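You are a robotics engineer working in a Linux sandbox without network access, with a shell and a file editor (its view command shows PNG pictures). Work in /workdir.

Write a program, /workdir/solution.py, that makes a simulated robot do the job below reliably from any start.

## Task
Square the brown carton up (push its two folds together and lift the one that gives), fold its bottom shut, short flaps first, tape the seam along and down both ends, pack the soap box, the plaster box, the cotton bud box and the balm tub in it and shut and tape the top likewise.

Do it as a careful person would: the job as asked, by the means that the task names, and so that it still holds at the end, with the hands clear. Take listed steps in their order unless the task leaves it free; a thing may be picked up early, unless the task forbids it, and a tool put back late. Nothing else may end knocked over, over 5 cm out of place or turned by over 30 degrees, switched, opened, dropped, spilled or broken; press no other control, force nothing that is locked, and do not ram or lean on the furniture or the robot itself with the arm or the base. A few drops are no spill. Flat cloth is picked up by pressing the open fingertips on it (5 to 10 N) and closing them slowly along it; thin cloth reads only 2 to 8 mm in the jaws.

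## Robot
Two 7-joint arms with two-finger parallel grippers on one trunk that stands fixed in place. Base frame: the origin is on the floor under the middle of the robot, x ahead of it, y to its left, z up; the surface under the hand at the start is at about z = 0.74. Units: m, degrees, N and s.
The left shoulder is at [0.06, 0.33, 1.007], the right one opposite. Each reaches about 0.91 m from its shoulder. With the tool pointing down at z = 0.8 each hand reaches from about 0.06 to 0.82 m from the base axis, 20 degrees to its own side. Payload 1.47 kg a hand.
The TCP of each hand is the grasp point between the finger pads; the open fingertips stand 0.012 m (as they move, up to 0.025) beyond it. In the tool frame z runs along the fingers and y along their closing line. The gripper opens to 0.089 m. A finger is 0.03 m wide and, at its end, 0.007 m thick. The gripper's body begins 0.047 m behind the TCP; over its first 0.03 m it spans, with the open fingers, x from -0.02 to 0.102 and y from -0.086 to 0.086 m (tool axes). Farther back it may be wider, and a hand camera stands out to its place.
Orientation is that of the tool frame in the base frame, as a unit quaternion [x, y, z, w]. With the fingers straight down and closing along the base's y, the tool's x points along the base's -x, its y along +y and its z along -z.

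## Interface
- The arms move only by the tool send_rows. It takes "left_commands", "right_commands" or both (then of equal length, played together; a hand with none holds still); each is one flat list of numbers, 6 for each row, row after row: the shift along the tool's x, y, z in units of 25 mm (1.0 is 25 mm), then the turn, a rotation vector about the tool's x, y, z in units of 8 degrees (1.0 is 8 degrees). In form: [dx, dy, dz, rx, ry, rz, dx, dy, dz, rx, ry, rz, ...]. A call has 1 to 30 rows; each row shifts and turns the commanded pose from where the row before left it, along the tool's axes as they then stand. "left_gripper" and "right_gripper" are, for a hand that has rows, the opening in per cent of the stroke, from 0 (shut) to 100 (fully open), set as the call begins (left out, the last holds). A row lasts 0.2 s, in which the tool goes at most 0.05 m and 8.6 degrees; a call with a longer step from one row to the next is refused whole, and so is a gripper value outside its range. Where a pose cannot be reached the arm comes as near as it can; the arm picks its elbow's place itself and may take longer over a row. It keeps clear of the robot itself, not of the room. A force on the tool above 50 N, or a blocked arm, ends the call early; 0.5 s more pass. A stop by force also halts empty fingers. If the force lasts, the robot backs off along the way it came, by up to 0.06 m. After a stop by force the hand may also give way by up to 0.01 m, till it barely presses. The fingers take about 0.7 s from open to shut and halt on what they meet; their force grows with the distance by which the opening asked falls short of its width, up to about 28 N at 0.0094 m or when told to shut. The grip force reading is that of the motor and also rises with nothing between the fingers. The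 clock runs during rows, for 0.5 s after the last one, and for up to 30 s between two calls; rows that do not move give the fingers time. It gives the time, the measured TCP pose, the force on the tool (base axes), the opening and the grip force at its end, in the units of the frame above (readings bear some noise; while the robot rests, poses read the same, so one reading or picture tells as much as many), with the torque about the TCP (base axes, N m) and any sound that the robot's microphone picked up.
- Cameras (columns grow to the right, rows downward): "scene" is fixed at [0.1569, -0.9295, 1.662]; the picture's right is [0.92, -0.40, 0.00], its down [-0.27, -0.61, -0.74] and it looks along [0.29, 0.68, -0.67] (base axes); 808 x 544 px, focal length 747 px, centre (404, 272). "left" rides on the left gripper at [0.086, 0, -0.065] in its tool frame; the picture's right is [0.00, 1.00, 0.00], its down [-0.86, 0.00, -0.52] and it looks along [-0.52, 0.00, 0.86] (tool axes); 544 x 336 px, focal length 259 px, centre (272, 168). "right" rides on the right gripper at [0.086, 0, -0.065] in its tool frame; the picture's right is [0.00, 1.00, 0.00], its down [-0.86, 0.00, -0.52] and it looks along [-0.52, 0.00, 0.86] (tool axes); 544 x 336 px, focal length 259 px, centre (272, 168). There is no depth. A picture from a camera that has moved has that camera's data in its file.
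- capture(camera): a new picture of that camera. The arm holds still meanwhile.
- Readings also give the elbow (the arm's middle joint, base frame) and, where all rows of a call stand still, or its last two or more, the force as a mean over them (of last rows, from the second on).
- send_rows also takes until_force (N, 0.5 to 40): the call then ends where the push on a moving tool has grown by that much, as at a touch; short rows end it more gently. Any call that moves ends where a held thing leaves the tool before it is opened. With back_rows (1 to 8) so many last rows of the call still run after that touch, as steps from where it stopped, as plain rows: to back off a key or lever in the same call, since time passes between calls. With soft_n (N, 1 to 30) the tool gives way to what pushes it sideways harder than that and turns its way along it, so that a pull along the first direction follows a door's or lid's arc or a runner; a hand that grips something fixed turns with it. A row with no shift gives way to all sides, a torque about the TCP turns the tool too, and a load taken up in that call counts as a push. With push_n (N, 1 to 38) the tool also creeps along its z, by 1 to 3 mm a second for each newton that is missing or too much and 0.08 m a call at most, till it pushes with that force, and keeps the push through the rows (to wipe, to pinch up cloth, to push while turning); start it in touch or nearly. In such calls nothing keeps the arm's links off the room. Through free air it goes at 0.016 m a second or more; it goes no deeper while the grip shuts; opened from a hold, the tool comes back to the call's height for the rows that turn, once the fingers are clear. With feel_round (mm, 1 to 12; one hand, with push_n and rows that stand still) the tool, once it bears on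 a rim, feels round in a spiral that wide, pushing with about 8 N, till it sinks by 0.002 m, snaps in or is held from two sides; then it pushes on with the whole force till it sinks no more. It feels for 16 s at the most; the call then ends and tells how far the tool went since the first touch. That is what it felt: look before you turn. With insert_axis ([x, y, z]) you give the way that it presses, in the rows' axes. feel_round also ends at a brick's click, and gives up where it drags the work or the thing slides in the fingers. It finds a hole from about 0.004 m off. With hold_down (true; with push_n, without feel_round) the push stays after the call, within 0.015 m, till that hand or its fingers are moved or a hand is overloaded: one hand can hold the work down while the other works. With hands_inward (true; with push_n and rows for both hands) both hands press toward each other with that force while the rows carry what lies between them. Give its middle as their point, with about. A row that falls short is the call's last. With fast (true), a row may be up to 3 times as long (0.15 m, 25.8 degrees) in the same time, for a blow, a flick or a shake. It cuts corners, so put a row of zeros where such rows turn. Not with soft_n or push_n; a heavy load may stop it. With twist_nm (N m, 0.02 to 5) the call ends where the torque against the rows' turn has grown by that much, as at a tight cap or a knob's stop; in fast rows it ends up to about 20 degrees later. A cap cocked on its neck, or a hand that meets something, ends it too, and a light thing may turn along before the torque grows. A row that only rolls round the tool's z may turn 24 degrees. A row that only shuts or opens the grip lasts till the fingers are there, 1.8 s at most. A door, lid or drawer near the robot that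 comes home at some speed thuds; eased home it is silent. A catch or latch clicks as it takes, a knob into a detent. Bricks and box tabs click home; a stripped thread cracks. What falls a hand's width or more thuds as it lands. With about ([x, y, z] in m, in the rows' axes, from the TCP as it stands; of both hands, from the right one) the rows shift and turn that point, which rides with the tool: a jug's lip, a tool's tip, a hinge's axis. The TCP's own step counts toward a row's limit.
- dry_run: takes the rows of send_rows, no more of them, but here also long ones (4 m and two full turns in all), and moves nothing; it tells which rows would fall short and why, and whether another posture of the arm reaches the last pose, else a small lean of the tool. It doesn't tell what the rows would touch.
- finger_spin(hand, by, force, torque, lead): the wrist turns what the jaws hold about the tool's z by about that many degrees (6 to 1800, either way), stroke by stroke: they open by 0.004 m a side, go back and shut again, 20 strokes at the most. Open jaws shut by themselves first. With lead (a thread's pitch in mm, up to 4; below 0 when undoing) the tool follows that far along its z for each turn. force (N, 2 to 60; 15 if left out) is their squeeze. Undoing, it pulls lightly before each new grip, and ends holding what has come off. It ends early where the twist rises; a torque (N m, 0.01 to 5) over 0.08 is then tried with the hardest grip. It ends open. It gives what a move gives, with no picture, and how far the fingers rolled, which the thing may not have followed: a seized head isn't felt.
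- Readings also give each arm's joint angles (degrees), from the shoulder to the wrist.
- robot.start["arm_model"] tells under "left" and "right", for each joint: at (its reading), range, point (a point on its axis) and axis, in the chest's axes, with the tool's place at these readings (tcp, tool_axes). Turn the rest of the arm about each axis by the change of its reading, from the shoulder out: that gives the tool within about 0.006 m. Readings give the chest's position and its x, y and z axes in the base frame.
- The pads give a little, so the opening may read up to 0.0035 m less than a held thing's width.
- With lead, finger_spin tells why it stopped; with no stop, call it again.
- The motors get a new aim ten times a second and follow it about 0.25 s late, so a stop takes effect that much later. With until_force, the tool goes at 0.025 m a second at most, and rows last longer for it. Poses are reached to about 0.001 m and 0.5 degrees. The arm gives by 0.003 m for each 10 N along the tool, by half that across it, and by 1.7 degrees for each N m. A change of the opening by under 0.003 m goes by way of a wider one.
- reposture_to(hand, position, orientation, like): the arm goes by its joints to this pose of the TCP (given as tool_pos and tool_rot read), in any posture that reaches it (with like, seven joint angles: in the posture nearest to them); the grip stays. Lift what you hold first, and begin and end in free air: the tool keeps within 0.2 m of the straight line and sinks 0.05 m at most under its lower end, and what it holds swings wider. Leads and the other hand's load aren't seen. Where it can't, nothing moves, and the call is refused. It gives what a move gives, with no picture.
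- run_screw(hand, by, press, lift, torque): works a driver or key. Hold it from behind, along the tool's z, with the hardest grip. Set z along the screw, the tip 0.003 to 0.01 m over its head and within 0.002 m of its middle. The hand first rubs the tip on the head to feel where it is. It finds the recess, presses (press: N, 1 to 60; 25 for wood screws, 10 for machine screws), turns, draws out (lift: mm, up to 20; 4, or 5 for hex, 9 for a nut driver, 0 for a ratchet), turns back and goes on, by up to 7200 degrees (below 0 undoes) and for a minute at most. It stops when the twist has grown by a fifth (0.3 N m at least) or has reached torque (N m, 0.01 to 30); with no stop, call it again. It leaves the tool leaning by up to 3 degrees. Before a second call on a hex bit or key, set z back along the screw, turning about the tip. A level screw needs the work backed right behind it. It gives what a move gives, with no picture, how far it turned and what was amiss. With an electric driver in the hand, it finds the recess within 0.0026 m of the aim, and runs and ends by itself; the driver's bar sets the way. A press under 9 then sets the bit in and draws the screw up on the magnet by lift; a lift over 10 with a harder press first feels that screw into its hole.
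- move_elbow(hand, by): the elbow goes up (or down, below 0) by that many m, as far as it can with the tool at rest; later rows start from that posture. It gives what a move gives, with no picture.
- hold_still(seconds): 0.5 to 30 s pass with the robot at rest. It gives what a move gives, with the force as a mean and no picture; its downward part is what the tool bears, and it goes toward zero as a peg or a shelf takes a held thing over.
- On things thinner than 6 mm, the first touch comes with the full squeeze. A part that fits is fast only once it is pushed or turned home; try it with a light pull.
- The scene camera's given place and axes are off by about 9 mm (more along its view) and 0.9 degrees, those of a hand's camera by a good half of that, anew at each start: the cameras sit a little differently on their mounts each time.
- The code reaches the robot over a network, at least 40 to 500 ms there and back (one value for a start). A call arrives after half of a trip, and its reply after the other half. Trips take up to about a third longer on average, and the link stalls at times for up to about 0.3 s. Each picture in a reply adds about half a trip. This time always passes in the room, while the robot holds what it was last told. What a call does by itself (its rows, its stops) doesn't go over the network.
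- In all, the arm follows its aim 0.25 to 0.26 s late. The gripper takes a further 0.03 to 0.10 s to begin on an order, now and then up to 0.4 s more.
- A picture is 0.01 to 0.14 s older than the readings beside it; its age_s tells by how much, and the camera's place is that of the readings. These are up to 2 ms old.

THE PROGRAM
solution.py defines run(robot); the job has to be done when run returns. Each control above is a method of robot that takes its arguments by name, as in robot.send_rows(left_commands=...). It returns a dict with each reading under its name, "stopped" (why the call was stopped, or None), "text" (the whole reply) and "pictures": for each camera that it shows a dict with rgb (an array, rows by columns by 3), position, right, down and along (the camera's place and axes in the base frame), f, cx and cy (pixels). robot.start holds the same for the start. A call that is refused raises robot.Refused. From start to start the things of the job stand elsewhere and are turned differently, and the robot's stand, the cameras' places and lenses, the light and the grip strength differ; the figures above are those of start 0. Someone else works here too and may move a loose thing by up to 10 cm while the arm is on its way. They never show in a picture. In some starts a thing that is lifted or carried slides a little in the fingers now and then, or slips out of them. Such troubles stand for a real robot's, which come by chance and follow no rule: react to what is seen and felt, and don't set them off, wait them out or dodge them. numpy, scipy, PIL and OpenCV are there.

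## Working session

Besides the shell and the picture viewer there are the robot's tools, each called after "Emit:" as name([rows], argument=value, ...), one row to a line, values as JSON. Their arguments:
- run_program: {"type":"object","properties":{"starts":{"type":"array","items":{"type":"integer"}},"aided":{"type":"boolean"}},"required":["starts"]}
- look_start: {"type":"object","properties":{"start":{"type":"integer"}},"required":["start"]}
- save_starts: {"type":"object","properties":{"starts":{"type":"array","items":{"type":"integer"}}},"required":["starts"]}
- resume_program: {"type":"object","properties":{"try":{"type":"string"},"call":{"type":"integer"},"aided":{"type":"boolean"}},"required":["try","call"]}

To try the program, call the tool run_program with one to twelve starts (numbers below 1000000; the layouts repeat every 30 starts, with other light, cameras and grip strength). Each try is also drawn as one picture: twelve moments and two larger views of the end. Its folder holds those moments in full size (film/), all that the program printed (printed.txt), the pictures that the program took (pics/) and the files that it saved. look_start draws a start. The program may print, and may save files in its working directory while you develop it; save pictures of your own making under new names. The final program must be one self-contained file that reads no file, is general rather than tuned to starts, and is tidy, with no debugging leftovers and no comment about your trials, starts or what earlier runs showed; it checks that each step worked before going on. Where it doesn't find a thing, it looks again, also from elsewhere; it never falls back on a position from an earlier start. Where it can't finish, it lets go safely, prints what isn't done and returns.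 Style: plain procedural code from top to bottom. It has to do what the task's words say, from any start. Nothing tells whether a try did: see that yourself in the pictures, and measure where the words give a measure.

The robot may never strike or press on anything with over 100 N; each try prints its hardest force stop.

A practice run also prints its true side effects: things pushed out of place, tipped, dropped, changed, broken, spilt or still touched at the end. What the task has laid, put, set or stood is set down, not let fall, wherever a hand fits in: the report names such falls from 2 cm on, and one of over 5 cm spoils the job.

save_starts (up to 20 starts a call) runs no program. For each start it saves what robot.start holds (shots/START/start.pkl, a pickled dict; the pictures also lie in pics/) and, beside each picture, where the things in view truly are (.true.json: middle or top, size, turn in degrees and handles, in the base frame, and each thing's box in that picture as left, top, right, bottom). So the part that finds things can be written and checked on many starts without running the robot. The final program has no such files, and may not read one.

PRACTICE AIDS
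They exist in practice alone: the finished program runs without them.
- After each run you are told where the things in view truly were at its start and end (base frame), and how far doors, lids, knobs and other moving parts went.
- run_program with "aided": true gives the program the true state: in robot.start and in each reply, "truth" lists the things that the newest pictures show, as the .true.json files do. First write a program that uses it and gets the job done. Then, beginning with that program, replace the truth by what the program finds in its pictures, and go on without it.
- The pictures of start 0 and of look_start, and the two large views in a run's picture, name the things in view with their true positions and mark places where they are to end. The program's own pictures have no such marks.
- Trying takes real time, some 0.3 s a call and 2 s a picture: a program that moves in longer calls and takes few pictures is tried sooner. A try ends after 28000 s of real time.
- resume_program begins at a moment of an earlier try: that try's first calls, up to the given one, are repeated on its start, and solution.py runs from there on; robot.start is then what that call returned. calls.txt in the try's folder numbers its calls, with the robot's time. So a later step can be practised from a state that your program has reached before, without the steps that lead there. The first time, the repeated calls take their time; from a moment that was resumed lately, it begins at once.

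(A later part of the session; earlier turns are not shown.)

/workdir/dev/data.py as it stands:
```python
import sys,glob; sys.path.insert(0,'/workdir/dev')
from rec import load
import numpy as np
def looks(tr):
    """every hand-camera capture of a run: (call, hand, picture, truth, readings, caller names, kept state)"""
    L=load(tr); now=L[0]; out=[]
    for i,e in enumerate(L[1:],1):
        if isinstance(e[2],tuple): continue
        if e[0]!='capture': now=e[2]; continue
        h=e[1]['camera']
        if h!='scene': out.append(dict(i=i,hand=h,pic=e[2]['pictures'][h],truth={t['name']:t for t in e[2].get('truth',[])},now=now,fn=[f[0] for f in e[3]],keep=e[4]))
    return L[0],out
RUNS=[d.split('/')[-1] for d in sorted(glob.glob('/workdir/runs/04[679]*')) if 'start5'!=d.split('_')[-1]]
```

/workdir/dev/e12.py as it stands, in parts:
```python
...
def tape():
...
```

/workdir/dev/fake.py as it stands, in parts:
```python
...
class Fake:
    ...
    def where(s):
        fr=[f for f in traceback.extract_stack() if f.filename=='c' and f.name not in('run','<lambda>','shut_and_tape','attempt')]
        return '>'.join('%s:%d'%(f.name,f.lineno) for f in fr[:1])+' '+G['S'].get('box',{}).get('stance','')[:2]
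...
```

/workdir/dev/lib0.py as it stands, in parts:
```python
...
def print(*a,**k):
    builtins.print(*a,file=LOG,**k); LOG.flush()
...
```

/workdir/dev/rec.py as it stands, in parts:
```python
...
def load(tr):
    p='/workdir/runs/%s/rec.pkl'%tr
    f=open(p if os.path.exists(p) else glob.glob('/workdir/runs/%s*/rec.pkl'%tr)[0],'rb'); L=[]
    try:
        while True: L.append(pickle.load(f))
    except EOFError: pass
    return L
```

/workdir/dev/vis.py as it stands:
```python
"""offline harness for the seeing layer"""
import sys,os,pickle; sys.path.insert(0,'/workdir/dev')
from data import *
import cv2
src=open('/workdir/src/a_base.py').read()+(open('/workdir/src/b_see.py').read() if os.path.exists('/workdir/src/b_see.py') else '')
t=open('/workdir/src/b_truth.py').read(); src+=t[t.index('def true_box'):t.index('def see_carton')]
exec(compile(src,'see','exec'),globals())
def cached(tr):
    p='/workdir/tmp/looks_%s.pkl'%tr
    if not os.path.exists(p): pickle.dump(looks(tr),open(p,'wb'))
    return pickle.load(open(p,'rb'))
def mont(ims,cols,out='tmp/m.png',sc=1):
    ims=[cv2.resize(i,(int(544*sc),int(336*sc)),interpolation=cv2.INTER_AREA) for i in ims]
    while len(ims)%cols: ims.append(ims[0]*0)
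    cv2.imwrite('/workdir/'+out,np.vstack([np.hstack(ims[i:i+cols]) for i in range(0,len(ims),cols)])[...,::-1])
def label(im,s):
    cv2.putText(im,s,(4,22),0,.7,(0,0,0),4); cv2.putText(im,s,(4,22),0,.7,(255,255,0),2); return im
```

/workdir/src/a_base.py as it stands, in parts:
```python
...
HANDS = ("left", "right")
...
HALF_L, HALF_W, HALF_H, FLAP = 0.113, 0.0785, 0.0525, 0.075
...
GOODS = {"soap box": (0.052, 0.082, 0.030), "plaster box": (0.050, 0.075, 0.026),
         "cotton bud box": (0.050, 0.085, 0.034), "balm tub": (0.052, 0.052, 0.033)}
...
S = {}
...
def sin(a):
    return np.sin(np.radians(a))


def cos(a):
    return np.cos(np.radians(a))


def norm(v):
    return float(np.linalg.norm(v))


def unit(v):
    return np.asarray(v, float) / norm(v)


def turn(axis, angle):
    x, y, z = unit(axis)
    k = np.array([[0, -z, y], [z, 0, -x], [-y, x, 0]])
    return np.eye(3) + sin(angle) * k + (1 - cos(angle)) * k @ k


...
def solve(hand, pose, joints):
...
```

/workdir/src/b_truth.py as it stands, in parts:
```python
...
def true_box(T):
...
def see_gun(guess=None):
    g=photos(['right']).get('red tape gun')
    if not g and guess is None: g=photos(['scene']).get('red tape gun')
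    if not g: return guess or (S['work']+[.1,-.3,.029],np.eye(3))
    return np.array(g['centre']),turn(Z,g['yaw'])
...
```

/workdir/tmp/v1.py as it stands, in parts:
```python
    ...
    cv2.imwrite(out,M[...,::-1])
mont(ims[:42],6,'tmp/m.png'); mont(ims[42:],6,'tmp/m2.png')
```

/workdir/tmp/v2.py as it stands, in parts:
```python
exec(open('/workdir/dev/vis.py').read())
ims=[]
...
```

View /workdir/tmp/m.png

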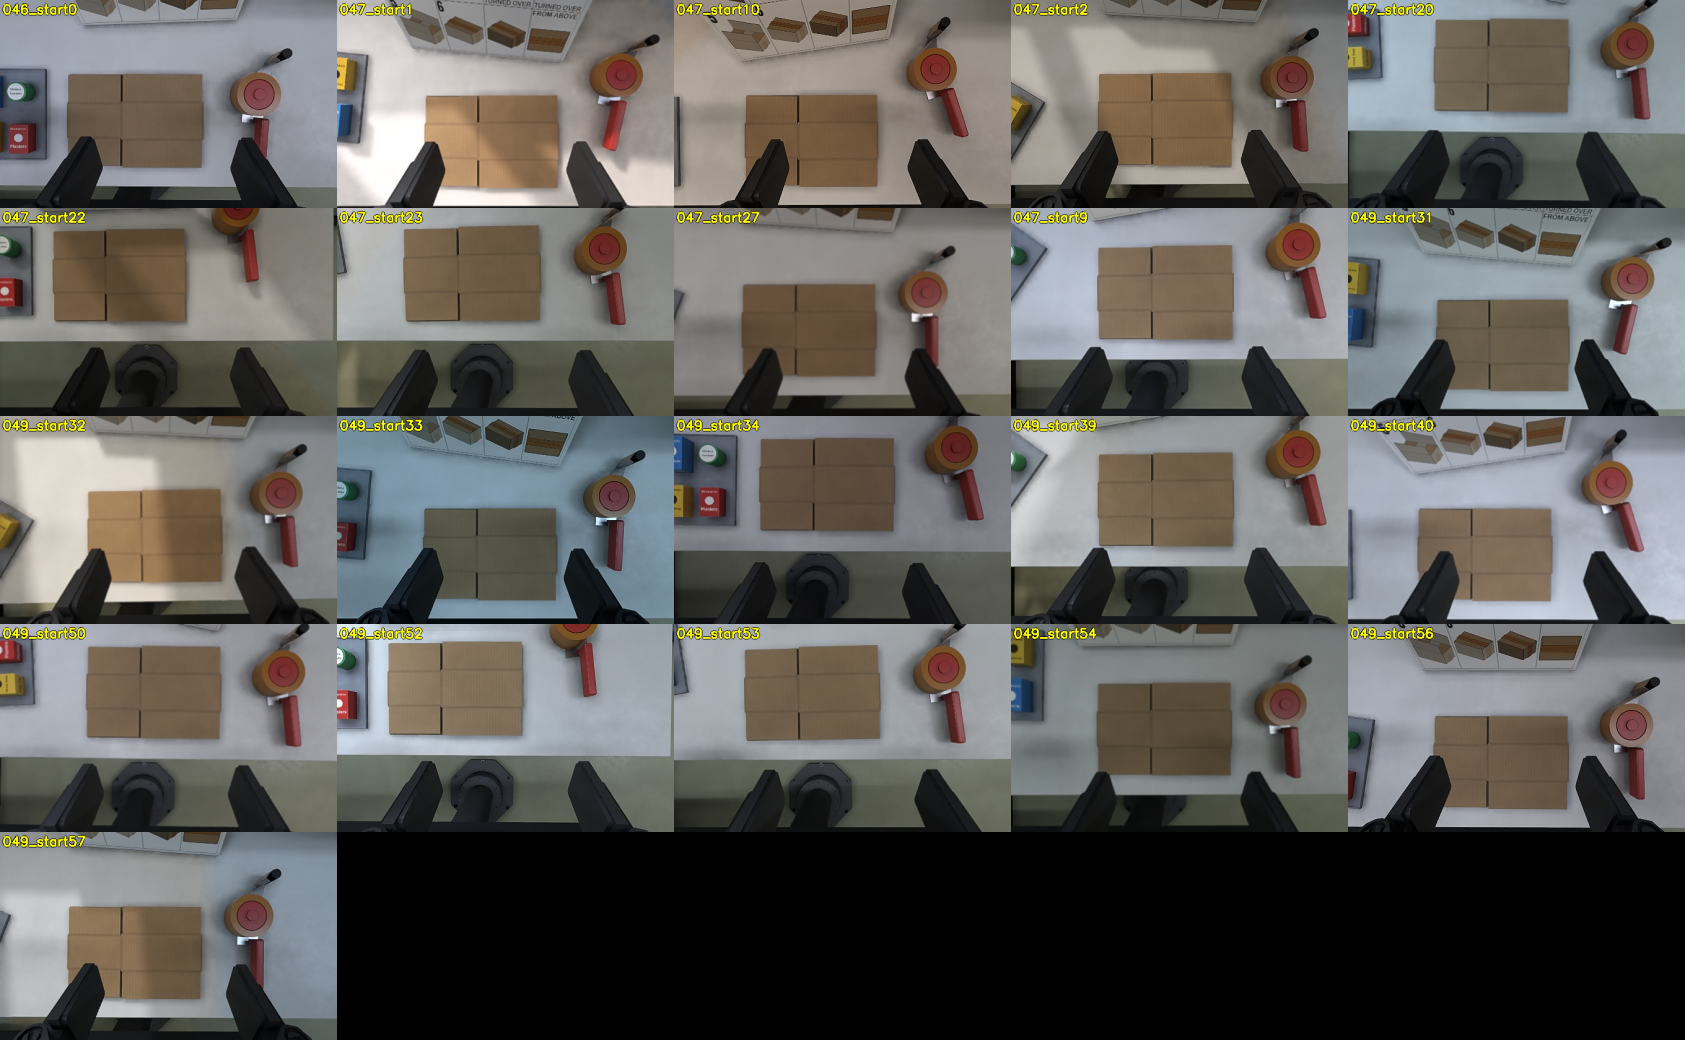

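```bash
cd /workdir && cat > src/b_see.py <<'E'


# ---------------------------------------------------------------- shapes
# A shape is a list of convex parts, each an array of its corners.

def slab(origin, *edges):
    corners = np.array([origin], float)
    for edge in edges:
        corners = np.vstack([corners, corners + edge])
    return corners


def drum(middle, radius, half):
    ring = np.array([[cos(a), sin(a), 0] for a in range(0, 360, 15)]) * radius + middle
    return np.vstack([ring - Z * half, ring + Z * half])


def carton_shape(box):
    """The four walls, then the bottom's and the top's flaps, in the order left, right, front, back."""
    u, angle = box["u"], box["angle"]
    roll = turn(u, STANCES[box["stance"]])
    up, back = roll @ box["v"], roll @ Z
    across, left = sin(angle) * back - cos(angle) * u, sin(angle) * u + cos(angle) * back
    walls = [(0.11 * u, 0.075 * across, left, 0.047), (-0.11 * u, 0.075 * across, -left, 0.047),
             (-0.075 * across, 0.11 * u, -back, 0.051), (0.075 * across, 0.11 * u, back, 0.051)]
    parts = [slab(box["mid"] + at - half - 0.0505 * up, 2 * half, 0.101 * up, 0.003 * out) for at, half, out, _ in walls]
    for end, flaps in ((-up, box["bottom"]), (up, box["top"])):
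        for (at, half, out, hinge), fold in zip(walls, flaps):
            half, face = half - 0.002 * unit(half), cos(fold) * out + sin(fold) * end
            corner = box["mid"] + at + hinge * end + 0.0015 * (out - face) - half
            parts.append(slab(corner, 2 * half, FLAP * (cos(fold) * end - sin(fold) * out), 0.003 * face))
    return parts


def gun_shape(gun):
    """The handle, the hub and the roll of tape."""
    parts = slab([-0.1535, -0.0295, -0.015], 0.1185 * X, 0.0205 * Y, 0.03 * Z), drum([0.0345, 0.008, 0], 0.038, 0.027), drum([0.0345, 0.008, 0], 0.0545, 0.026)
    return [gun[0] + part @ gun[1].T for part in parts]


def good_shape(name, good):
    size = np.array(GOODS[name])
    part = drum([0, 0, 0], size[0] / 2, size[2] / 2) if name == "balm tub" else slab(-size / 2, *np.diag(size))
    return [good[0] + part @ good[1].T]


# ---------------------------------------------------------------- pictures

def develop(hand, picture):
    light = np.log(cv2.GaussianBlur(picture["rgb"].astype(np.float32), (0, 0), 0.8) + 4)
    return {"hand": hand, "rgb": picture["rgb"], "light": light, "position": np.array(picture["position"]), "f": picture["f"], "centre": (picture["cx"], picture["cy"]),
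            "axes": np.column_stack([picture["right"], picture["down"], picture["along"]])}


def project(view, points):
    mount = S["mount"][view["hand"]]
    local = ((points - view["position"]) @ view["axes"] - mount[:3]) @ Rotation.from_rotvec(np.radians(mount[3:])).as_matrix()
    return view["centre"] + view["f"] * local[..., :2] / np.maximum(local[..., 2:], 0.02)


def silhouette(view, parts):
    mask = np.zeros(view["rgb"].shape[:2], np.uint8)
    for part in parts:
        cv2.fillConvexPoly(mask, cv2.convexHull(np.int32(16 * project(view, part) - 8)), 1, shift=4)
    return mask
E
sed -i 's/^MIDDLE = .*/STANCES = {"lying": 0, "bottom up": 90, "upright": -90}\n&/' src/a_base.py
cat >> dev/vis.py <<'E'
def tbox(T):
    b=true_box(T)
    if b is None: return None
    # lying with the top toward the robot cannot be told from u alone: take the top axis from a wall
    for e in ('bottom','top'): b[e]=[T.get('brown carton %s %s flap'%(n,e),{}).get('now',np.nan) for n in ('left','right','front','back')]
    return b
def tgood(T,n):
    g=T.get(n)
    return (np.array(g['centre']),turn(Z,g['yaw'])) if g and g['tilt']<3 else None
def fill_flaps(L):
    """true carton for each look, with unlisted flaps carried over from neighbours"""
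    last=dict(bottom=[0]*4,top=[0]*4)
    for k,l in enumerate(L):
        T=dict(l['truth'])
        for o in L[max(k-1,0):k+2]:
            if abs(o['i']-l['i'])==1: T.update(o['truth'])
        b=l['box']=tbox(T); l['T']=T
        if b:
            for e in last: b[e]=last[e]=[y if np.isnan(x) else x for x,y in zip(b[e],last[e])]
def draw(view,parts,im=None,col=(0,255,0)):
    im=view['rgb'].copy() if im is None else im
    for p in parts: cv2.polylines(im,[cv2.convexHull(np.int32(16*project(view,p)-8))],True,col,1,cv2.LINE_AA,4)
    return im
S['mount']={h:np.zeros(6) for h in HANDS}
E
cat > tmp/v3.py <<'E'
exec(open('/workdir/dev/vis.py').read())
D={}; ims=[]
for tr in RUNS:
    st,L=cached(tr); fill_flaps(L); white={}
    for l in L:
        v=develop(l['hand'],l['pic']); lg=v['light']; ch=np.dstack([lg[...,0]-lg[...,1],lg[...,2]-lg[...,1]]); br=lg.mean(2)
        if l['hand'] not in white: white[l['hand']]=np.median(ch[br>np.percentile(br,60)],0)
        ch=ch-white[l['hand']]; top=np.percentile(br,90)
        sh={}
        if l['box']: sh['carton']=carton_shape(l['box'])
        g=tgood(l['T'],'red tape gun')
        if g: p=gun_shape(g); sh['red']=p[:2]; sh['roll']=p[2:]
        for n in GOODS:
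            g=tgood(l['T'],n)
            if g and g[0][1]>.12 and g[0][2]<.77: sh[n]=good_shape(n,g)
        M={k:silhouette(v,p) for k,p in sh.items()}
        if 'roll' in M: M['roll']&=1-cv2.dilate(M['red'],np.ones((5,5)))
        tb=silhouette(v,[slab([.4,-.5,.74],.2*X,Y)])
        for m in M.values(): tb&=1-cv2.dilate(m,np.ones((21,21)))
        M['table']=tb
        for k,m in M.items():
            if k=='carton' and ('pack' in l['fn'] or l['i']>300): continue
            m=cv2.erode(m,np.ones((7,7)))>0; m[200:]=0
            if m.sum()>20:
                x=np.c_[ch[m],br[m]-top]; D.setdefault(k,[]).append(x[np.random.randint(len(x),size=min(len(x),400))])
        if tr=='049_start31' and l['i'] in (8,14,39,54,75,80,95,98,190,205,220,228): ims.append(draw(v,sum(sh.values(),[])))
mont(ims,3)
cols=dict(carton=(255,160,60),red=(255,0,0),roll=(255,0,255),table=(255,255,255)); cols.update(zip(GOODS,[(255,255,0),(255,130,130),(60,120,255),(0,255,0)]))
P=np.zeros((1000,1400,3),np.uint8)
for a in np.arange(-1.5,2,.25):
    cv2.line(P,(int(600+400*a),0),(int(600+400*a),1000),(50,50,50)); cv2.putText(P,'%.2f'%a,(int(600+400*a),990),0,.4,(200,200,200))
    cv2.line(P,(0,int(300-400*a)),(1400,int(300-400*a)),(50,50,50)); cv2.putText(P,'%.2f'%a,(0,int(300-400*a)),0,.4,(200,200,200))
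for k,x in D.items():
    x=np.vstack(x); print(k,len(x),*[np.percentile(x[:,j],[1,5,50,95,99]).round(2) for j in range(3)])
    for a,b,_ in x[np.random.randint(len(x),size=6000)]: cv2.circle(P,(int(600+400*a),int(300-400*b)),1,cols[k],-1)
cv2.imwrite('tmp/m2.png',P[...,::-1])
E
python tmp/v3.py
```

```text
carton 215224 [0.02 0.16 0.2  0.25 0.37] [-0.54 -0.35 -0.28 -0.22 -0.02] [-1.8  -1.34 -0.74 -0.4  -0.2 ]
cotton bud box 38630 [-0.71 -0.64 -0.36  0.01  0.19] [-0.25 -0.    0.34  0.46  0.48] [-1.65 -1.29 -0.49  0.17  0.27]
balm tub 41722 [-0.8  -0.71 -0.03  0.01  0.16] [-0.45 -0.41 -0.02  0.03  0.08] [-1.84 -1.5  -0.09  0.23  0.37]
table 309659 [-0.05 -0.02  0.01  0.03  0.43] [-0.23 -0.03 -0.    0.04  0.08] [-1.12 -0.66 -0.04  0.07  0.2 ]
red 26101 [0.05 0.2  0.82 1.03 1.07] [-0.61 -0.51 -0.04  0.06  0.1 ] [-1.46 -1.29 -0.87 -0.41 -0.26]
roll 20774 [-0.07 -0.05  0.21  0.39  0.43] [-0.81 -0.6  -0.16  0.1   0.13] [-1.26 -0.94 -0.43  0.32  0.45]
soap box 32071 [-0.04  0.02  0.17  0.24  0.38] [-1.17 -1.05 -0.76 -0.03  0.06] [-2.32 -1.63 -0.61 -0.12  0.12]
plaster box 36203 [-0.01  0.01  0.74  1.23  1.4 ] [-0.71 -0.26 -0.01  0.07  0.08] [-2.18 -1.65 -0.76  0.09  0.2 ]
```

View /workdir/tmp/m.png

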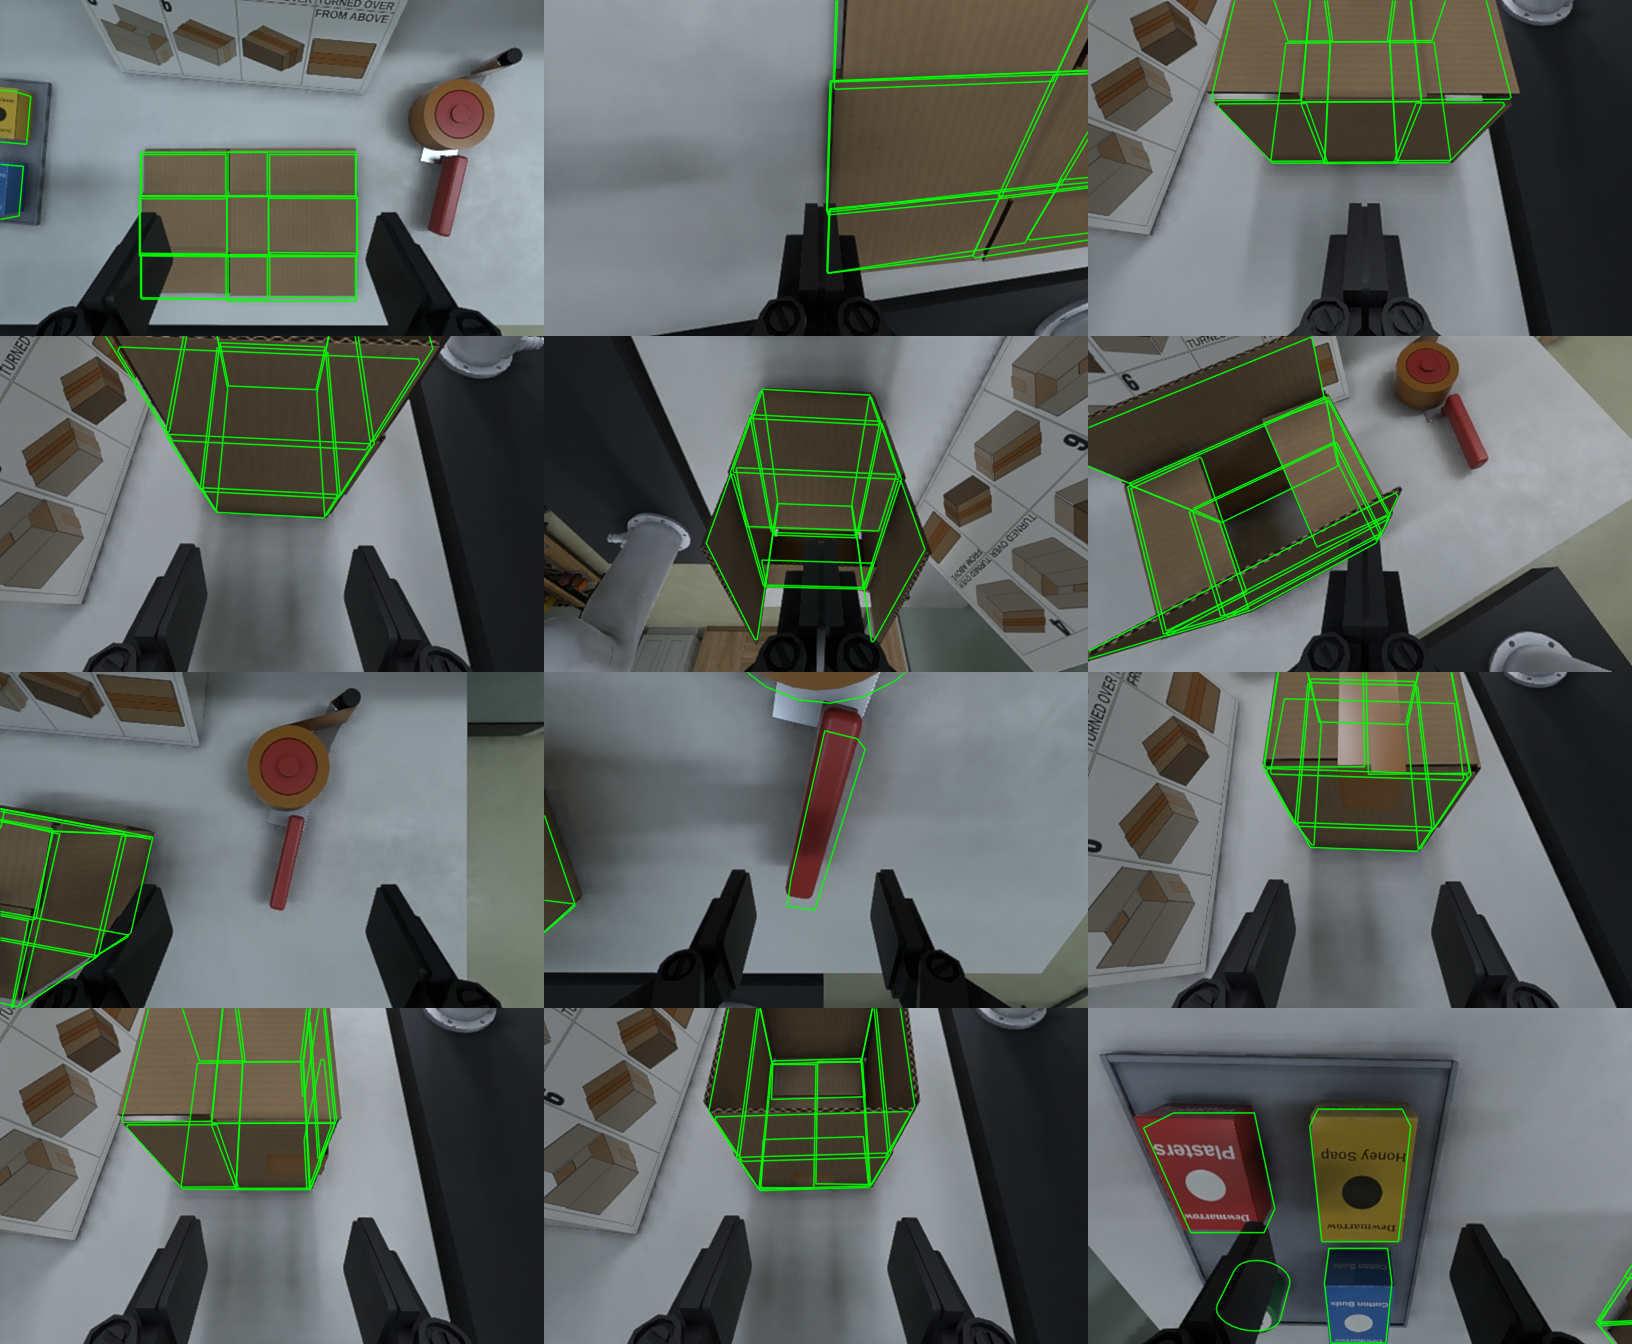

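View /workdir/tmp/m2.png

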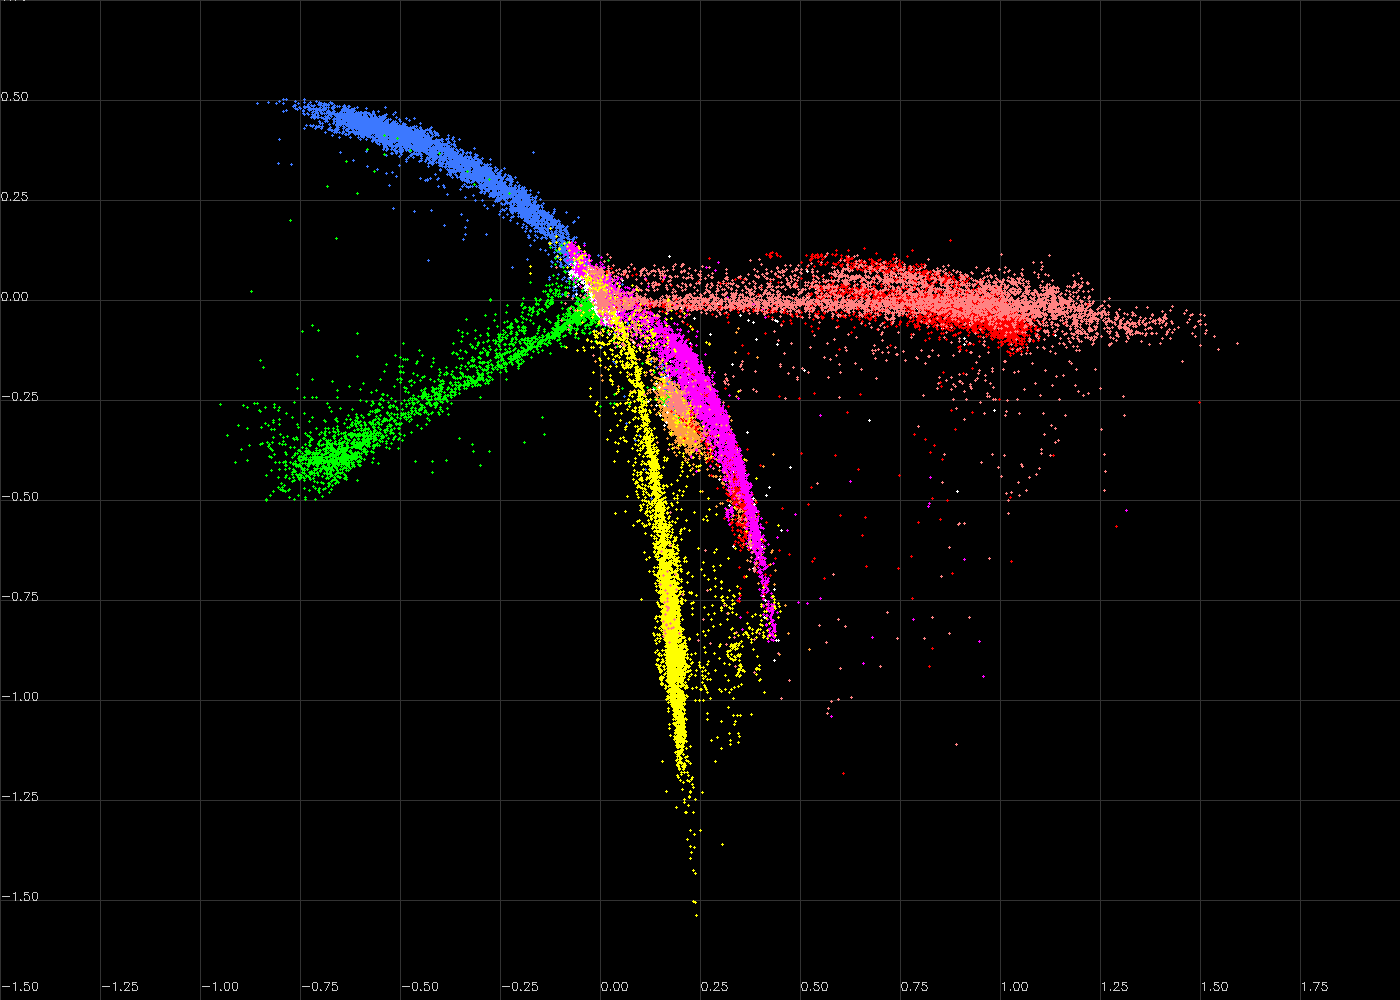

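```bash
cd /workdir && python - <<'E'
s=open('src/b_see.py').read()
s=s[:s.index('# ---------------------------------------------------------------- pictures')]
s+='''# ---------------------------------------------------------------- pictures

# Colours as hue, its tolerance and the least saturation, in the plane of log(red / green) and log(blue / green).
COLOURS = {"card": (-50, 20, 0.16), "red": (0, 20, 0.33), "soap box": (-79, 10, 0.38), "plaster box": (0, 20, 0.33),
           "cotton bud box": (135, 28, 0.26), "balm tub": (-150, 28, 0.25)}


def develop(hand, picture):
    """A view: the camera's place, and the picture's colours against the white of the table."""
    light = np.log(cv2.GaussianBlur(picture["rgb"].astype(np.float32), (0, 0), 0.7) + 4)
    tint, bright = light[..., ::2] - light[..., 1:2], light.mean(2)
    white = S["white"].setdefault(hand, np.median(tint[bright > np.percentile(bright, 60)], 0))
    tint = tint - white
    return {"hand": hand, "rgb": picture["rgb"], "position": np.array(picture["position"]), "f": picture["f"], "centre": (picture["cx"], picture["cy"]),
            "axes": np.column_stack([picture["right"], picture["down"], picture["along"]]),
            "tint": tint, "hue": np.degrees(np.arctan2(tint[..., 1], tint[..., 0])), "saturation": np.hypot(*tint.T).T,
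            "dark": bright < np.percentile(bright, 90) - 0.95}


def coloured(view, *names):
    return np.any([(np.abs((view["hue"] - hue + 180) % 360 - 180) < tolerance) & (view["saturation"] > least)
                   for hue, tolerance, least in map(COLOURS.get, names)], 0)


def evidence(view, own, hiding=()):
    """For each pixel: 1 where it has the thing's colour, -1 where it has not, 0 where something may hide the thing."""
    unknown = view["dark"] | coloured(view, *hiding) if hiding else view["dark"]
    return np.where(coloured(view, *own), 1, np.where(unknown, 0, -1)).astype(np.float32)


def project(view, points):
    """Pixel coordinates of points, with the error of the camera's mount taken out."""
    mount = S["mount"][view["hand"]]
    local = ((points - view["position"]) @ view["axes"] - mount[:3]) @ Rotation.from_rotvec(np.radians(mount[3:6])).as_matrix()
    return np.array(view["centre"]) - 0.5 + view["f"] * local[..., :2] / np.maximum(local[..., 2:], 0.02)


def silhouette(view, parts):
    mask = np.zeros(view["dark"].shape, np.uint8)
    for part in parts:
        cv2.fillConvexPoly(mask, cv2.convexHull(np.int32(16 * project(view, part))), 1, shift=4)
    return mask > 0


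def outline(view, parts):
    """Points on a shape's outline in a view: the two corners that each lies between, its share of the way, and its normal."""
    corners = np.vstack(parts)
    pixels, hulls, first = project(view, corners), [], 0
    for part in parts:
        hulls.append(first + cv2.convexHull(np.float32(pixels[first:first + len(part)]), returnPoints=False)[:, 0])
        first += len(part)
    a, b = np.concatenate(hulls), np.concatenate([np.roll(hull, -1) for hull in hulls])
    length = np.linalg.norm(pixels[b] - pixels[a], axis=1) + 1e-9
    normals = (pixels[b] - pixels[a])[:, ::-1] * [1, -1] / length[:, None]
    edge = np.repeat(np.arange(len(a)), np.minimum(np.ceil(length / 5), 120).astype(int))
    counts = np.bincount(edge)[edge]
    share = ((np.arange(len(edge)) - np.searchsorted(edge, edge) + 0.5) / counts)[:, None]
    at = project(view, corners[a[edge]] * (1 - share) + corners[b[edge]] * share)
    keep = (length[edge] > 1.5) & np.all((at > 3) & (at < np.array(view["dark"].shape[::-1]) - 4), 1)
    starts = np.cumsum([0] + [len(hull) for hull in hulls[:-1]])
    for step in (0.3, 3.0):
        beyond = (at + step * normals[edge]) @ normals.T - (pixels[a] * normals).sum(1)
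        keep &= np.maximum.reduceat(beyond, starts, axis=1).min(1) > 0
    return a[edge][keep], b[edge][keep], share[keep], normals[edge][keep], at[keep]


def edge_offsets(field, at, normals, reach):
    """How far along each normal the thing's colour ends, or NaN where no such edge is near."""
    steps = np.arange(-reach - 3, reach + 4)
    grid = np.float32(at[:, None] + steps[:, None] * normals[:, None])
    profile = cv2.remap(field, grid[..., 0], grid[..., 1], cv2.INTER_LINEAR)
    windows = np.lib.stride_tricks.sliding_window_view(profile, 7, 1)
    inside, outside = windows[..., :3].mean(2), windows[..., 4:].mean(2)
    score = np.where((inside > 0.6) & (outside < -0.6), inside - outside - 0.5 * np.abs(steps[3:-3]) / reach, -9)
    best, rows = score.argmax(1), np.arange(len(at))
    return np.where(score[rows, best] > 0, steps[3:-3][best] + windows[rows, best, 1:6].sum(1) / 2, np.nan)


def fit(shapes, guess, spread, sights, reaches=(24, 12, 6, 4, 3)):
    """Adjust numbers, each by about its spread, till the outlines of shapes(numbers) lie on the edges in the pictures.

    A sight is a view, the evidence in it and the index of a shape. Returns the numbers and how many outline points agree."""
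    guess, spread, moved = np.array(guess, float), np.array(spread, float), np.zeros(len(guess))

    def misses(moved, marks):
        corners = [np.vstack(parts) for parts in shapes(guess + moved * spread)]
        return np.concatenate([((project(view, corners[k][a] * (1 - share) + corners[k][b] * share) - target) * normals).sum(1)
                               for view, k, a, b, share, normals, target in marks] + [np.zeros(0)])

    for reach in reaches:
        marks, parts = [], shapes(guess + moved * spread)
        for view, field, k in sights:
            a, b, share, normals, at = outline(view, parts[k])
            if len(at):
                offsets = edge_offsets(field, at, normals, reach)
                ok = np.isfinite(offsets)
                marks.append((view, k, a[ok], b[ok], share[ok], normals[ok], at[ok] + offsets[ok, None] * normals[ok]))
        miss = misses(moved, marks)
        slopes = np.column_stack([misses(moved + 0.01 * d, marks) - miss for d in np.eye(len(guess))]) / 0.01
        step = np.zeros(len(guess))
        for _ in range(6):
            weight = 1 / (1 + ((miss + slopes @ step) / (reach / 3)) ** 2) / reach ** 2
            step = -np.linalg.solve(slopes.T * weight @ slopes + np.eye(len(guess)), slopes.T * weight @ miss + moved)
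        moved += step
    S['miss']=misses(moved, marks)
    return guess + moved * spread, int((np.abs(misses(moved, marks)) < 1.5).sum())
'''
open('src/b_see.py','w').write(s)
E
echo "S['white']={}" >> dev/vis.py
cat > tmp/v4.py <<'E'
exec(open('/workdir/dev/vis.py').read())
import time
_p=project
def project(view,points):
    m=S['mount'][view['hand']]; q=_p(view,points); c=np.array(view['centre'])-.5; d=q-c
    return c+d*(1+m[6]+m[7]*np.minimum((d**2).sum(-1,keepdims=True)/view['f']**2,2)) if len(m)>6 else q
out={}
for tr in RUNS:
    st,L=cached(tr); fill_flaps(L); S['white']={}
    for l in L: l['v']=develop(l['hand'],l['pic'])
    for h in HANDS:
        U=[l for l in L if l['hand']==h and l['box'] and any(f in l['fn'] for f in ('see_carton',)) and 'pack' not in l['fn']]
        for extra in (0,1):
            def shapes(p):
                S['mount'][h]=p; return SH
            SH=[carton_shape(l['box']) for l in U]
            sights=[(l['v'],evidence(l['v'],['card'],list(GOODS)),k) for k,l in enumerate(U)]
            t=time.time(); p,n=fit(shapes,np.zeros(6+2*extra),[.005]*3+[.6]*3+[.02,.02]*extra,sights,(16,8,6,4,3,3))
            if not extra: out[tr,h]=p
            if len(U)>10 or not extra: print(tr,h[0],len(U),(p[:3]*1e3).round(1),p[3:6].round(2),p[6:].round(4),n,len(S['miss']),'rms %.2f mean %.2f'%(S['miss'].std(),S['miss'].mean()),'%.1fs'%(time.time()-t))
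pickle.dump(out,open('tmp/mounts.pkl','wb'))
E
python tmp/v4.py
```

```text
046_start0 l 16 [-5.   0.1 -6.6] [-0.72 -0.77 -0.1 ] [] 1130 1760 rms 1.67 mean 0.31 0.3s
046_start0 l 16 [-4.4 -0.  -4.6] [-0.75 -0.92 -0.06] [-0.0105  0.0067] 1127 1741 rms 1.71 mean 0.32 0.3s
046_start0 r 18 [0.8 1.3 3.1] [-0.17 -0.12 -0.47] [] 1319 1900 rms 1.55 mean 0.07 0.3s
046_start0 r 18 [0.3 1.2 3.9] [-0.19 -0.02 -0.46] [ 0.0013 -0.0112] 1346 1909 rms 1.53 mean 0.16 0.4s
047_start1 l 7 [ 0.8 -1.3 12.3] [-0.38 -0.27 -0.08] [] 599 765 rms 1.38 mean 0.22 0.1s
047_start1 r 7 [ 2.4 -3.6 -3.5] [ 0.01 -0.57  0.22] [] 636 820 rms 1.17 mean 0.21 0.1s
047_start10 l 7 [2.5 4.9 8.4] [-0.04 -0.26 -0.29] [] 469 758 rms 1.63 mean 0.45 0.1s
047_start10 r 7 [-3.3 -2.4 -4.8] [-0.03 -0.08  0.  ] [] 724 862 rms 1.17 mean 0.15 0.1s
047_start2 l 12 [ 0.4  8.1 -8.4] [-0.22 -0.41 -0.66] [] 840 1280 rms 1.57 mean 0.29 0.2s
047_start2 l 12 [ 1.   7.9 -5.3] [-0.25 -0.54 -0.64] [-0.01   -0.0038] 850 1279 rms 1.58 mean 0.31 0.2s
047_start2 r 13 [ 0.8  4.5 -0.2] [-0.32 -0.14  0.34] [] 1110 1342 rms 1.16 mean 0.13 0.2s
047_start2 r 13 [0.6 4.5 2. ] [-0.32 -0.1   0.39] [-0.0054 -0.0088] 1122 1352 rms 1.15 mean 0.14 0.2s
047_start20 l 8 [-2.9  3.3  7.2] [ 0.54  0.22 -0.16] [] 569 879 rms 1.74 mean 0.34 0.1s
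047_start20 r 9 [2.8 8.  2.1] [ 0.49 -0.16 -0.57] [] 832 1099 rms 1.40 mean 0.26 0.1s
047_start22 l 8 [ 1.2  0.7 -1.6] [ 0.05 -0.43 -0.23] [] 604 917 rms 1.56 mean 0.53 0.1s
047_start22 r 9 [ 3.2 -2.8 -3.3] [-0.44 -0.9   0.26] [] 828 1056 rms 1.24 mean 0.36 0.1s
047_start23 l 8 [4.4 3.2 0.1] [0.04 0.24 0.35] [] 702 998 rms 1.46 mean 0.70 0.1s
047_start23 r 9 [ 3.4 -0.8  7.5] [-0.63 -0.48 -0.15] [] 830 1144 rms 1.47 mean 0.38 0.2s
047_start27 l 8 [3.1 1.7 4.5] [ 0.35 -0.14  0.43] [] 603 954 rms 1.69 mean 0.51 0.1s
047_start27 r 9 [-0.3 -1.7 -2.3] [-0.14 -0.   -0.11] [] 719 1048 rms 1.45 mean 0.50 0.1s
047_start9 l 12 [  2.2  -5.  -10.9] [ 0.57 -0.38 -0.47] [] 991 1365 rms 1.48 mean 0.21 0.1s
047_start9 l 12 [ 2.9 -5.  -5.1] [ 0.63 -0.54 -0.39] [-0.0233  0.0028] 1016 1367 rms 1.44 mean 0.24 0.2s
047_start9 r 13 [3.5 0.8 4.8] [ 0.03 -0.69  0.45] [] 1100 1350 rms 1.27 mean 0.21 0.2s
047_start9 r 13 [3.3 0.8 8. ] [ 0.03 -0.66  0.53] [-0.0095 -0.009 ] 1109 1349 rms 1.23 mean 0.21 0.2s
049_start31 l 17 [-3.6  4.4  9.3] [ 0.58  0.41 -0.44] [] 1213 1757 rms 1.49 mean 0.49 0.2s
049_start31 l 17 [-2.5  1.6  6.4] [ 0.13  0.23 -0.5 ] [-0.0034  0.0224] 1153 1630 rms 1.53 mean 0.23 0.2s
049_start31 r 19 [ 1.1  3.1 -5.7] [-0.46 -0.31 -0.13] [] 1355 2073 rms 1.57 mean 0.25 0.2s
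049_start31 r 19 [ 1.3  4.4 -1.2] [-0.24 -0.34 -0.1 ] [-0.0161  0.0026] 1391 2082 rms 1.55 mean 0.28 0.3s
049_start32 l 16 [-2.  -1.8 -2.5] [0.26 0.67 0.11] [] 1288 1794 rms 1.46 mean 0.43 0.2s
049_start32 l 16 [-1.7 -1.6 -1. ] [0.3  0.59 0.14] [-0.01    0.0095] 1242 1748 rms 1.47 mean 0.40 0.2s
049_start32 r 18 [-4.1  5.8 -1.4] [0.   0.27 0.72] [] 1407 1922 rms 1.36 mean 0.29 0.2s
049_start32 r 18 [-3.8  5.9 -0.6] [0.03 0.23 0.69] [-0.0077  0.013 ] 1417 1924 rms 1.33 mean 0.23 0.3s
049_start33 l 17 [ 1.1  2.1 -5.1] [ 0.04  0.63 -0.27] [] 1251 1818 rms 1.49 mean 0.49 0.2s
049_start33 l 17 [ 1.3  2.2 -1. ] [ 0.07  0.57 -0.23] [-0.021   0.0105] 1257 1777 rms 1.50 mean 0.45 0.2s
049_start33 r 19 [-0.1  4.2 -3.9] [-0.06  0.2  -0.41] [] 1394 1996 rms 1.40 mean 0.40 0.2s
049_start33 r 19 [ 0.1  4.8 -0.2] [ 0.05  0.19 -0.39] [-0.0159  0.007 ] 1431 1993 rms 1.38 mean 0.36 0.3s
049_start34 l 8 [-3.2  0.8  4.2] [ 0.17 -0.33 -0.67] [] 604 972 rms 1.79 mean 0.05 0.1s
049_start34 r 9 [ 2.7 -3.3  2. ] [ 0.17 -0.13 -0.05] [] 847 1047 rms 1.30 mean 0.22 0.1s
049_start39 l 8 [-0.   3.1 -2.7] [ 0.4  -0.25 -0.54] [] 549 939 rms 1.59 mean 0.71 0.1s
049_start39 r 9 [1.8 5.2 4.8] [ 0.05 -0.63  0.04] [] 832 1116 rms 1.37 mean 0.35 0.1s
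049_start40 l 17 [-2.2  5.2 -3.2] [-0.12  0.02  0.04] [] 1048 1698 rms 1.64 mean 0.52 0.2s
049_start40 l 17 [-4.2  5.5 -0.3] [0.03 0.32 0.27] [-0.028   0.0359] 1053 1539 rms 1.57 mean 0.42 0.2s
049_start40 r 19 [-4.9  1.2 -1.9] [-0.27  0.21 -0.16] [] 1425 2111 rms 1.54 mean 0.17 0.2s
049_start40 r 19 [-5.   2.3  1.9] [-0.08  0.23 -0.15] [-0.0142  0.0042] 1419 2112 rms 1.52 mean 0.21 0.3s
049_start50 l 17 [-1.2 -1.4  4.2] [ 0.3  -0.48 -0.3 ] [] 1287 2016 rms 1.57 mean 0.54 0.2s
049_start50 l 17 [-2.3 -0.1  4.9] [ 0.53 -0.24 -0.32] [-0.0087  0.0185] 1318 1947 rms 1.57 mean 0.46 0.3s
049_start50 r 19 [ 1.8  0.5 -0.6] [ 0.39 -0.08 -0.42] [] 1417 1989 rms 1.33 mean 0.36 0.2s
049_start50 r 19 [1.6 0.1 3.5] [ 0.34 -0.02 -0.42] [-0.0202  0.0119] 1501 1995 rms 1.26 mean 0.27 0.2s
049_start52 l 8 [-5.6  4.8 -0.6] [0.05 0.3  0.15] [] 582 894 rms 1.61 mean 0.56 0.1s
049_start52 r 9 [2.6 0.  2.7] [-0.63 -0.55  0.1 ] [] 933 1191 rms 1.40 mean 0.17 0.1s
049_start53 l 8 [ 5.3  0.9 14. ] [ 0.36  0.57 -0.24] [] 797 1020 rms 1.46 mean 0.35 0.1s
049_start53 r 9 [-2.4 -2.7  4.1] [ 0.36 -0.84  0.4 ] [] 812 1027 rms 1.15 mean 0.27 0.1s
049_start54 l 17 [ 1.4 -4.3  3. ] [-0.16  0.51 -0.44] [] 1300 1932 rms 1.55 mean 0.26 0.2s
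049_start54 l 17 [ 1.9 -4.4  5.7] [-0.17  0.42 -0.43] [-0.0087 -0.0043] 1310 1931 rms 1.55 mean 0.29 0.2s
049_start54 r 19 [ 1.  -5.5 -1.1] [-0.06 -0.03  0.18] [] 1480 2047 rms 1.37 mean 0.30 0.2s
049_start54 r 19 [ 1.  -5.5  2.7] [-0.06 -0.01  0.23] [-0.016   0.0056] 1522 2043 rms 1.34 mean 0.25 0.2s
049_start56 l 17 [-1.4  7.9  2.5] [0.13 0.23 0.19] [] 1143 1820 rms 1.58 mean 0.63 0.2s
049_start56 l 17 [0.3 4.5 0.4] [-0.36 -0.21  0.29] [-0.009   0.0126] 1173 1764 rms 1.74 mean 0.14 0.2s
049_start56 r 19 [1.1 3.8 0.2] [-0.13  0.14 -0.19] [] 1498 2038 rms 1.34 mean 0.18 0.2s
049_start56 r 19 [1.2 4.3 2.1] [-0.05  0.13 -0.2 ] [-0.0067 -0.0007] 1512 2041 rms 1.32 mean 0.19 0.3s
049_start57 l 17 [ 0.2 -8.1  6.7] [ 0.02 -0.21 -0.  ] [] 1256 1948 rms 1.61 mean 0.32 0.2s
049_start57 l 17 [-0.3 -8.   5.1] [ 0.04 -0.14  0.03] [0.0034 0.0055] 1235 1936 rms 1.60 mean 0.27 0.2s
049_start57 r 19 [ 1.1  3.9 -2.5] [-0.04  0.21 -0.6 ] [] 1464 1986 rms 1.40 mean 0.07 0.2s
049_start57 r 19 [ 1.   4.1 -1.1] [-0.01  0.24 -0.61] [-0.0045 -0.0021] 1469 1982 rms 1.39 mean 0.08 0.3s
```

```bash
cd /workdir && cat >> dev/vis.py <<'E'
def marks_img(view,parts,field,reach=6,gain=4):
    im=view['rgb'].copy(); im=(im*.8).astype(np.uint8); im[field>0]=(im[field>0]*[1.25,1.2,1]).clip(0,255); im[field==0]=(im[field==0]*[1,1,2]).clip(0,255)
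    a,b,sh,n,at=outline(view,parts)
    if len(at):
        o=edge_offsets(field,at,n,reach)
        for p,k,d in zip(at,n,o):
            if np.isfinite(d): cv2.line(im,tuple(np.int32(p*16)),tuple(np.int32((p+k*d*gain)*16)),(0,255,0) if d>0 else (255,0,255),1,cv2.LINE_AA,4)
            else: cv2.circle(im,tuple(np.int32(p*16)),16,(255,0,0),-1,cv2.LINE_AA,4)
    return im
E
cat > tmp/v5.py <<'E'
exec(open('/workdir/dev/vis.py').read())
M=pickle.load(open('tmp/mounts.pkl','rb')); tr='049_start50'
st,L=cached(tr); fill_flaps(L); S['white']={}; S['mount']={h:M[tr,h] for h in HANDS}; ims=[]
for l in L:
    v=develop(l['hand'],l['pic'])
    if l['box'] and 'see_carton' in l['fn'] and 'pack' not in l['fn'] and l['i']<225 and l['i'] not in(45,46,196,197,211,212): ims.append(label(marks_img(v,carton_shape(l['box']),evidence(v,['card'],list(GOODS))),str(l['i'])))
mont([ims[k] for k in (1,2,3,4,7,8,10,12,13,15,17,19)],3)
E
python tmp/v5.py
```

```text
(no output)
```

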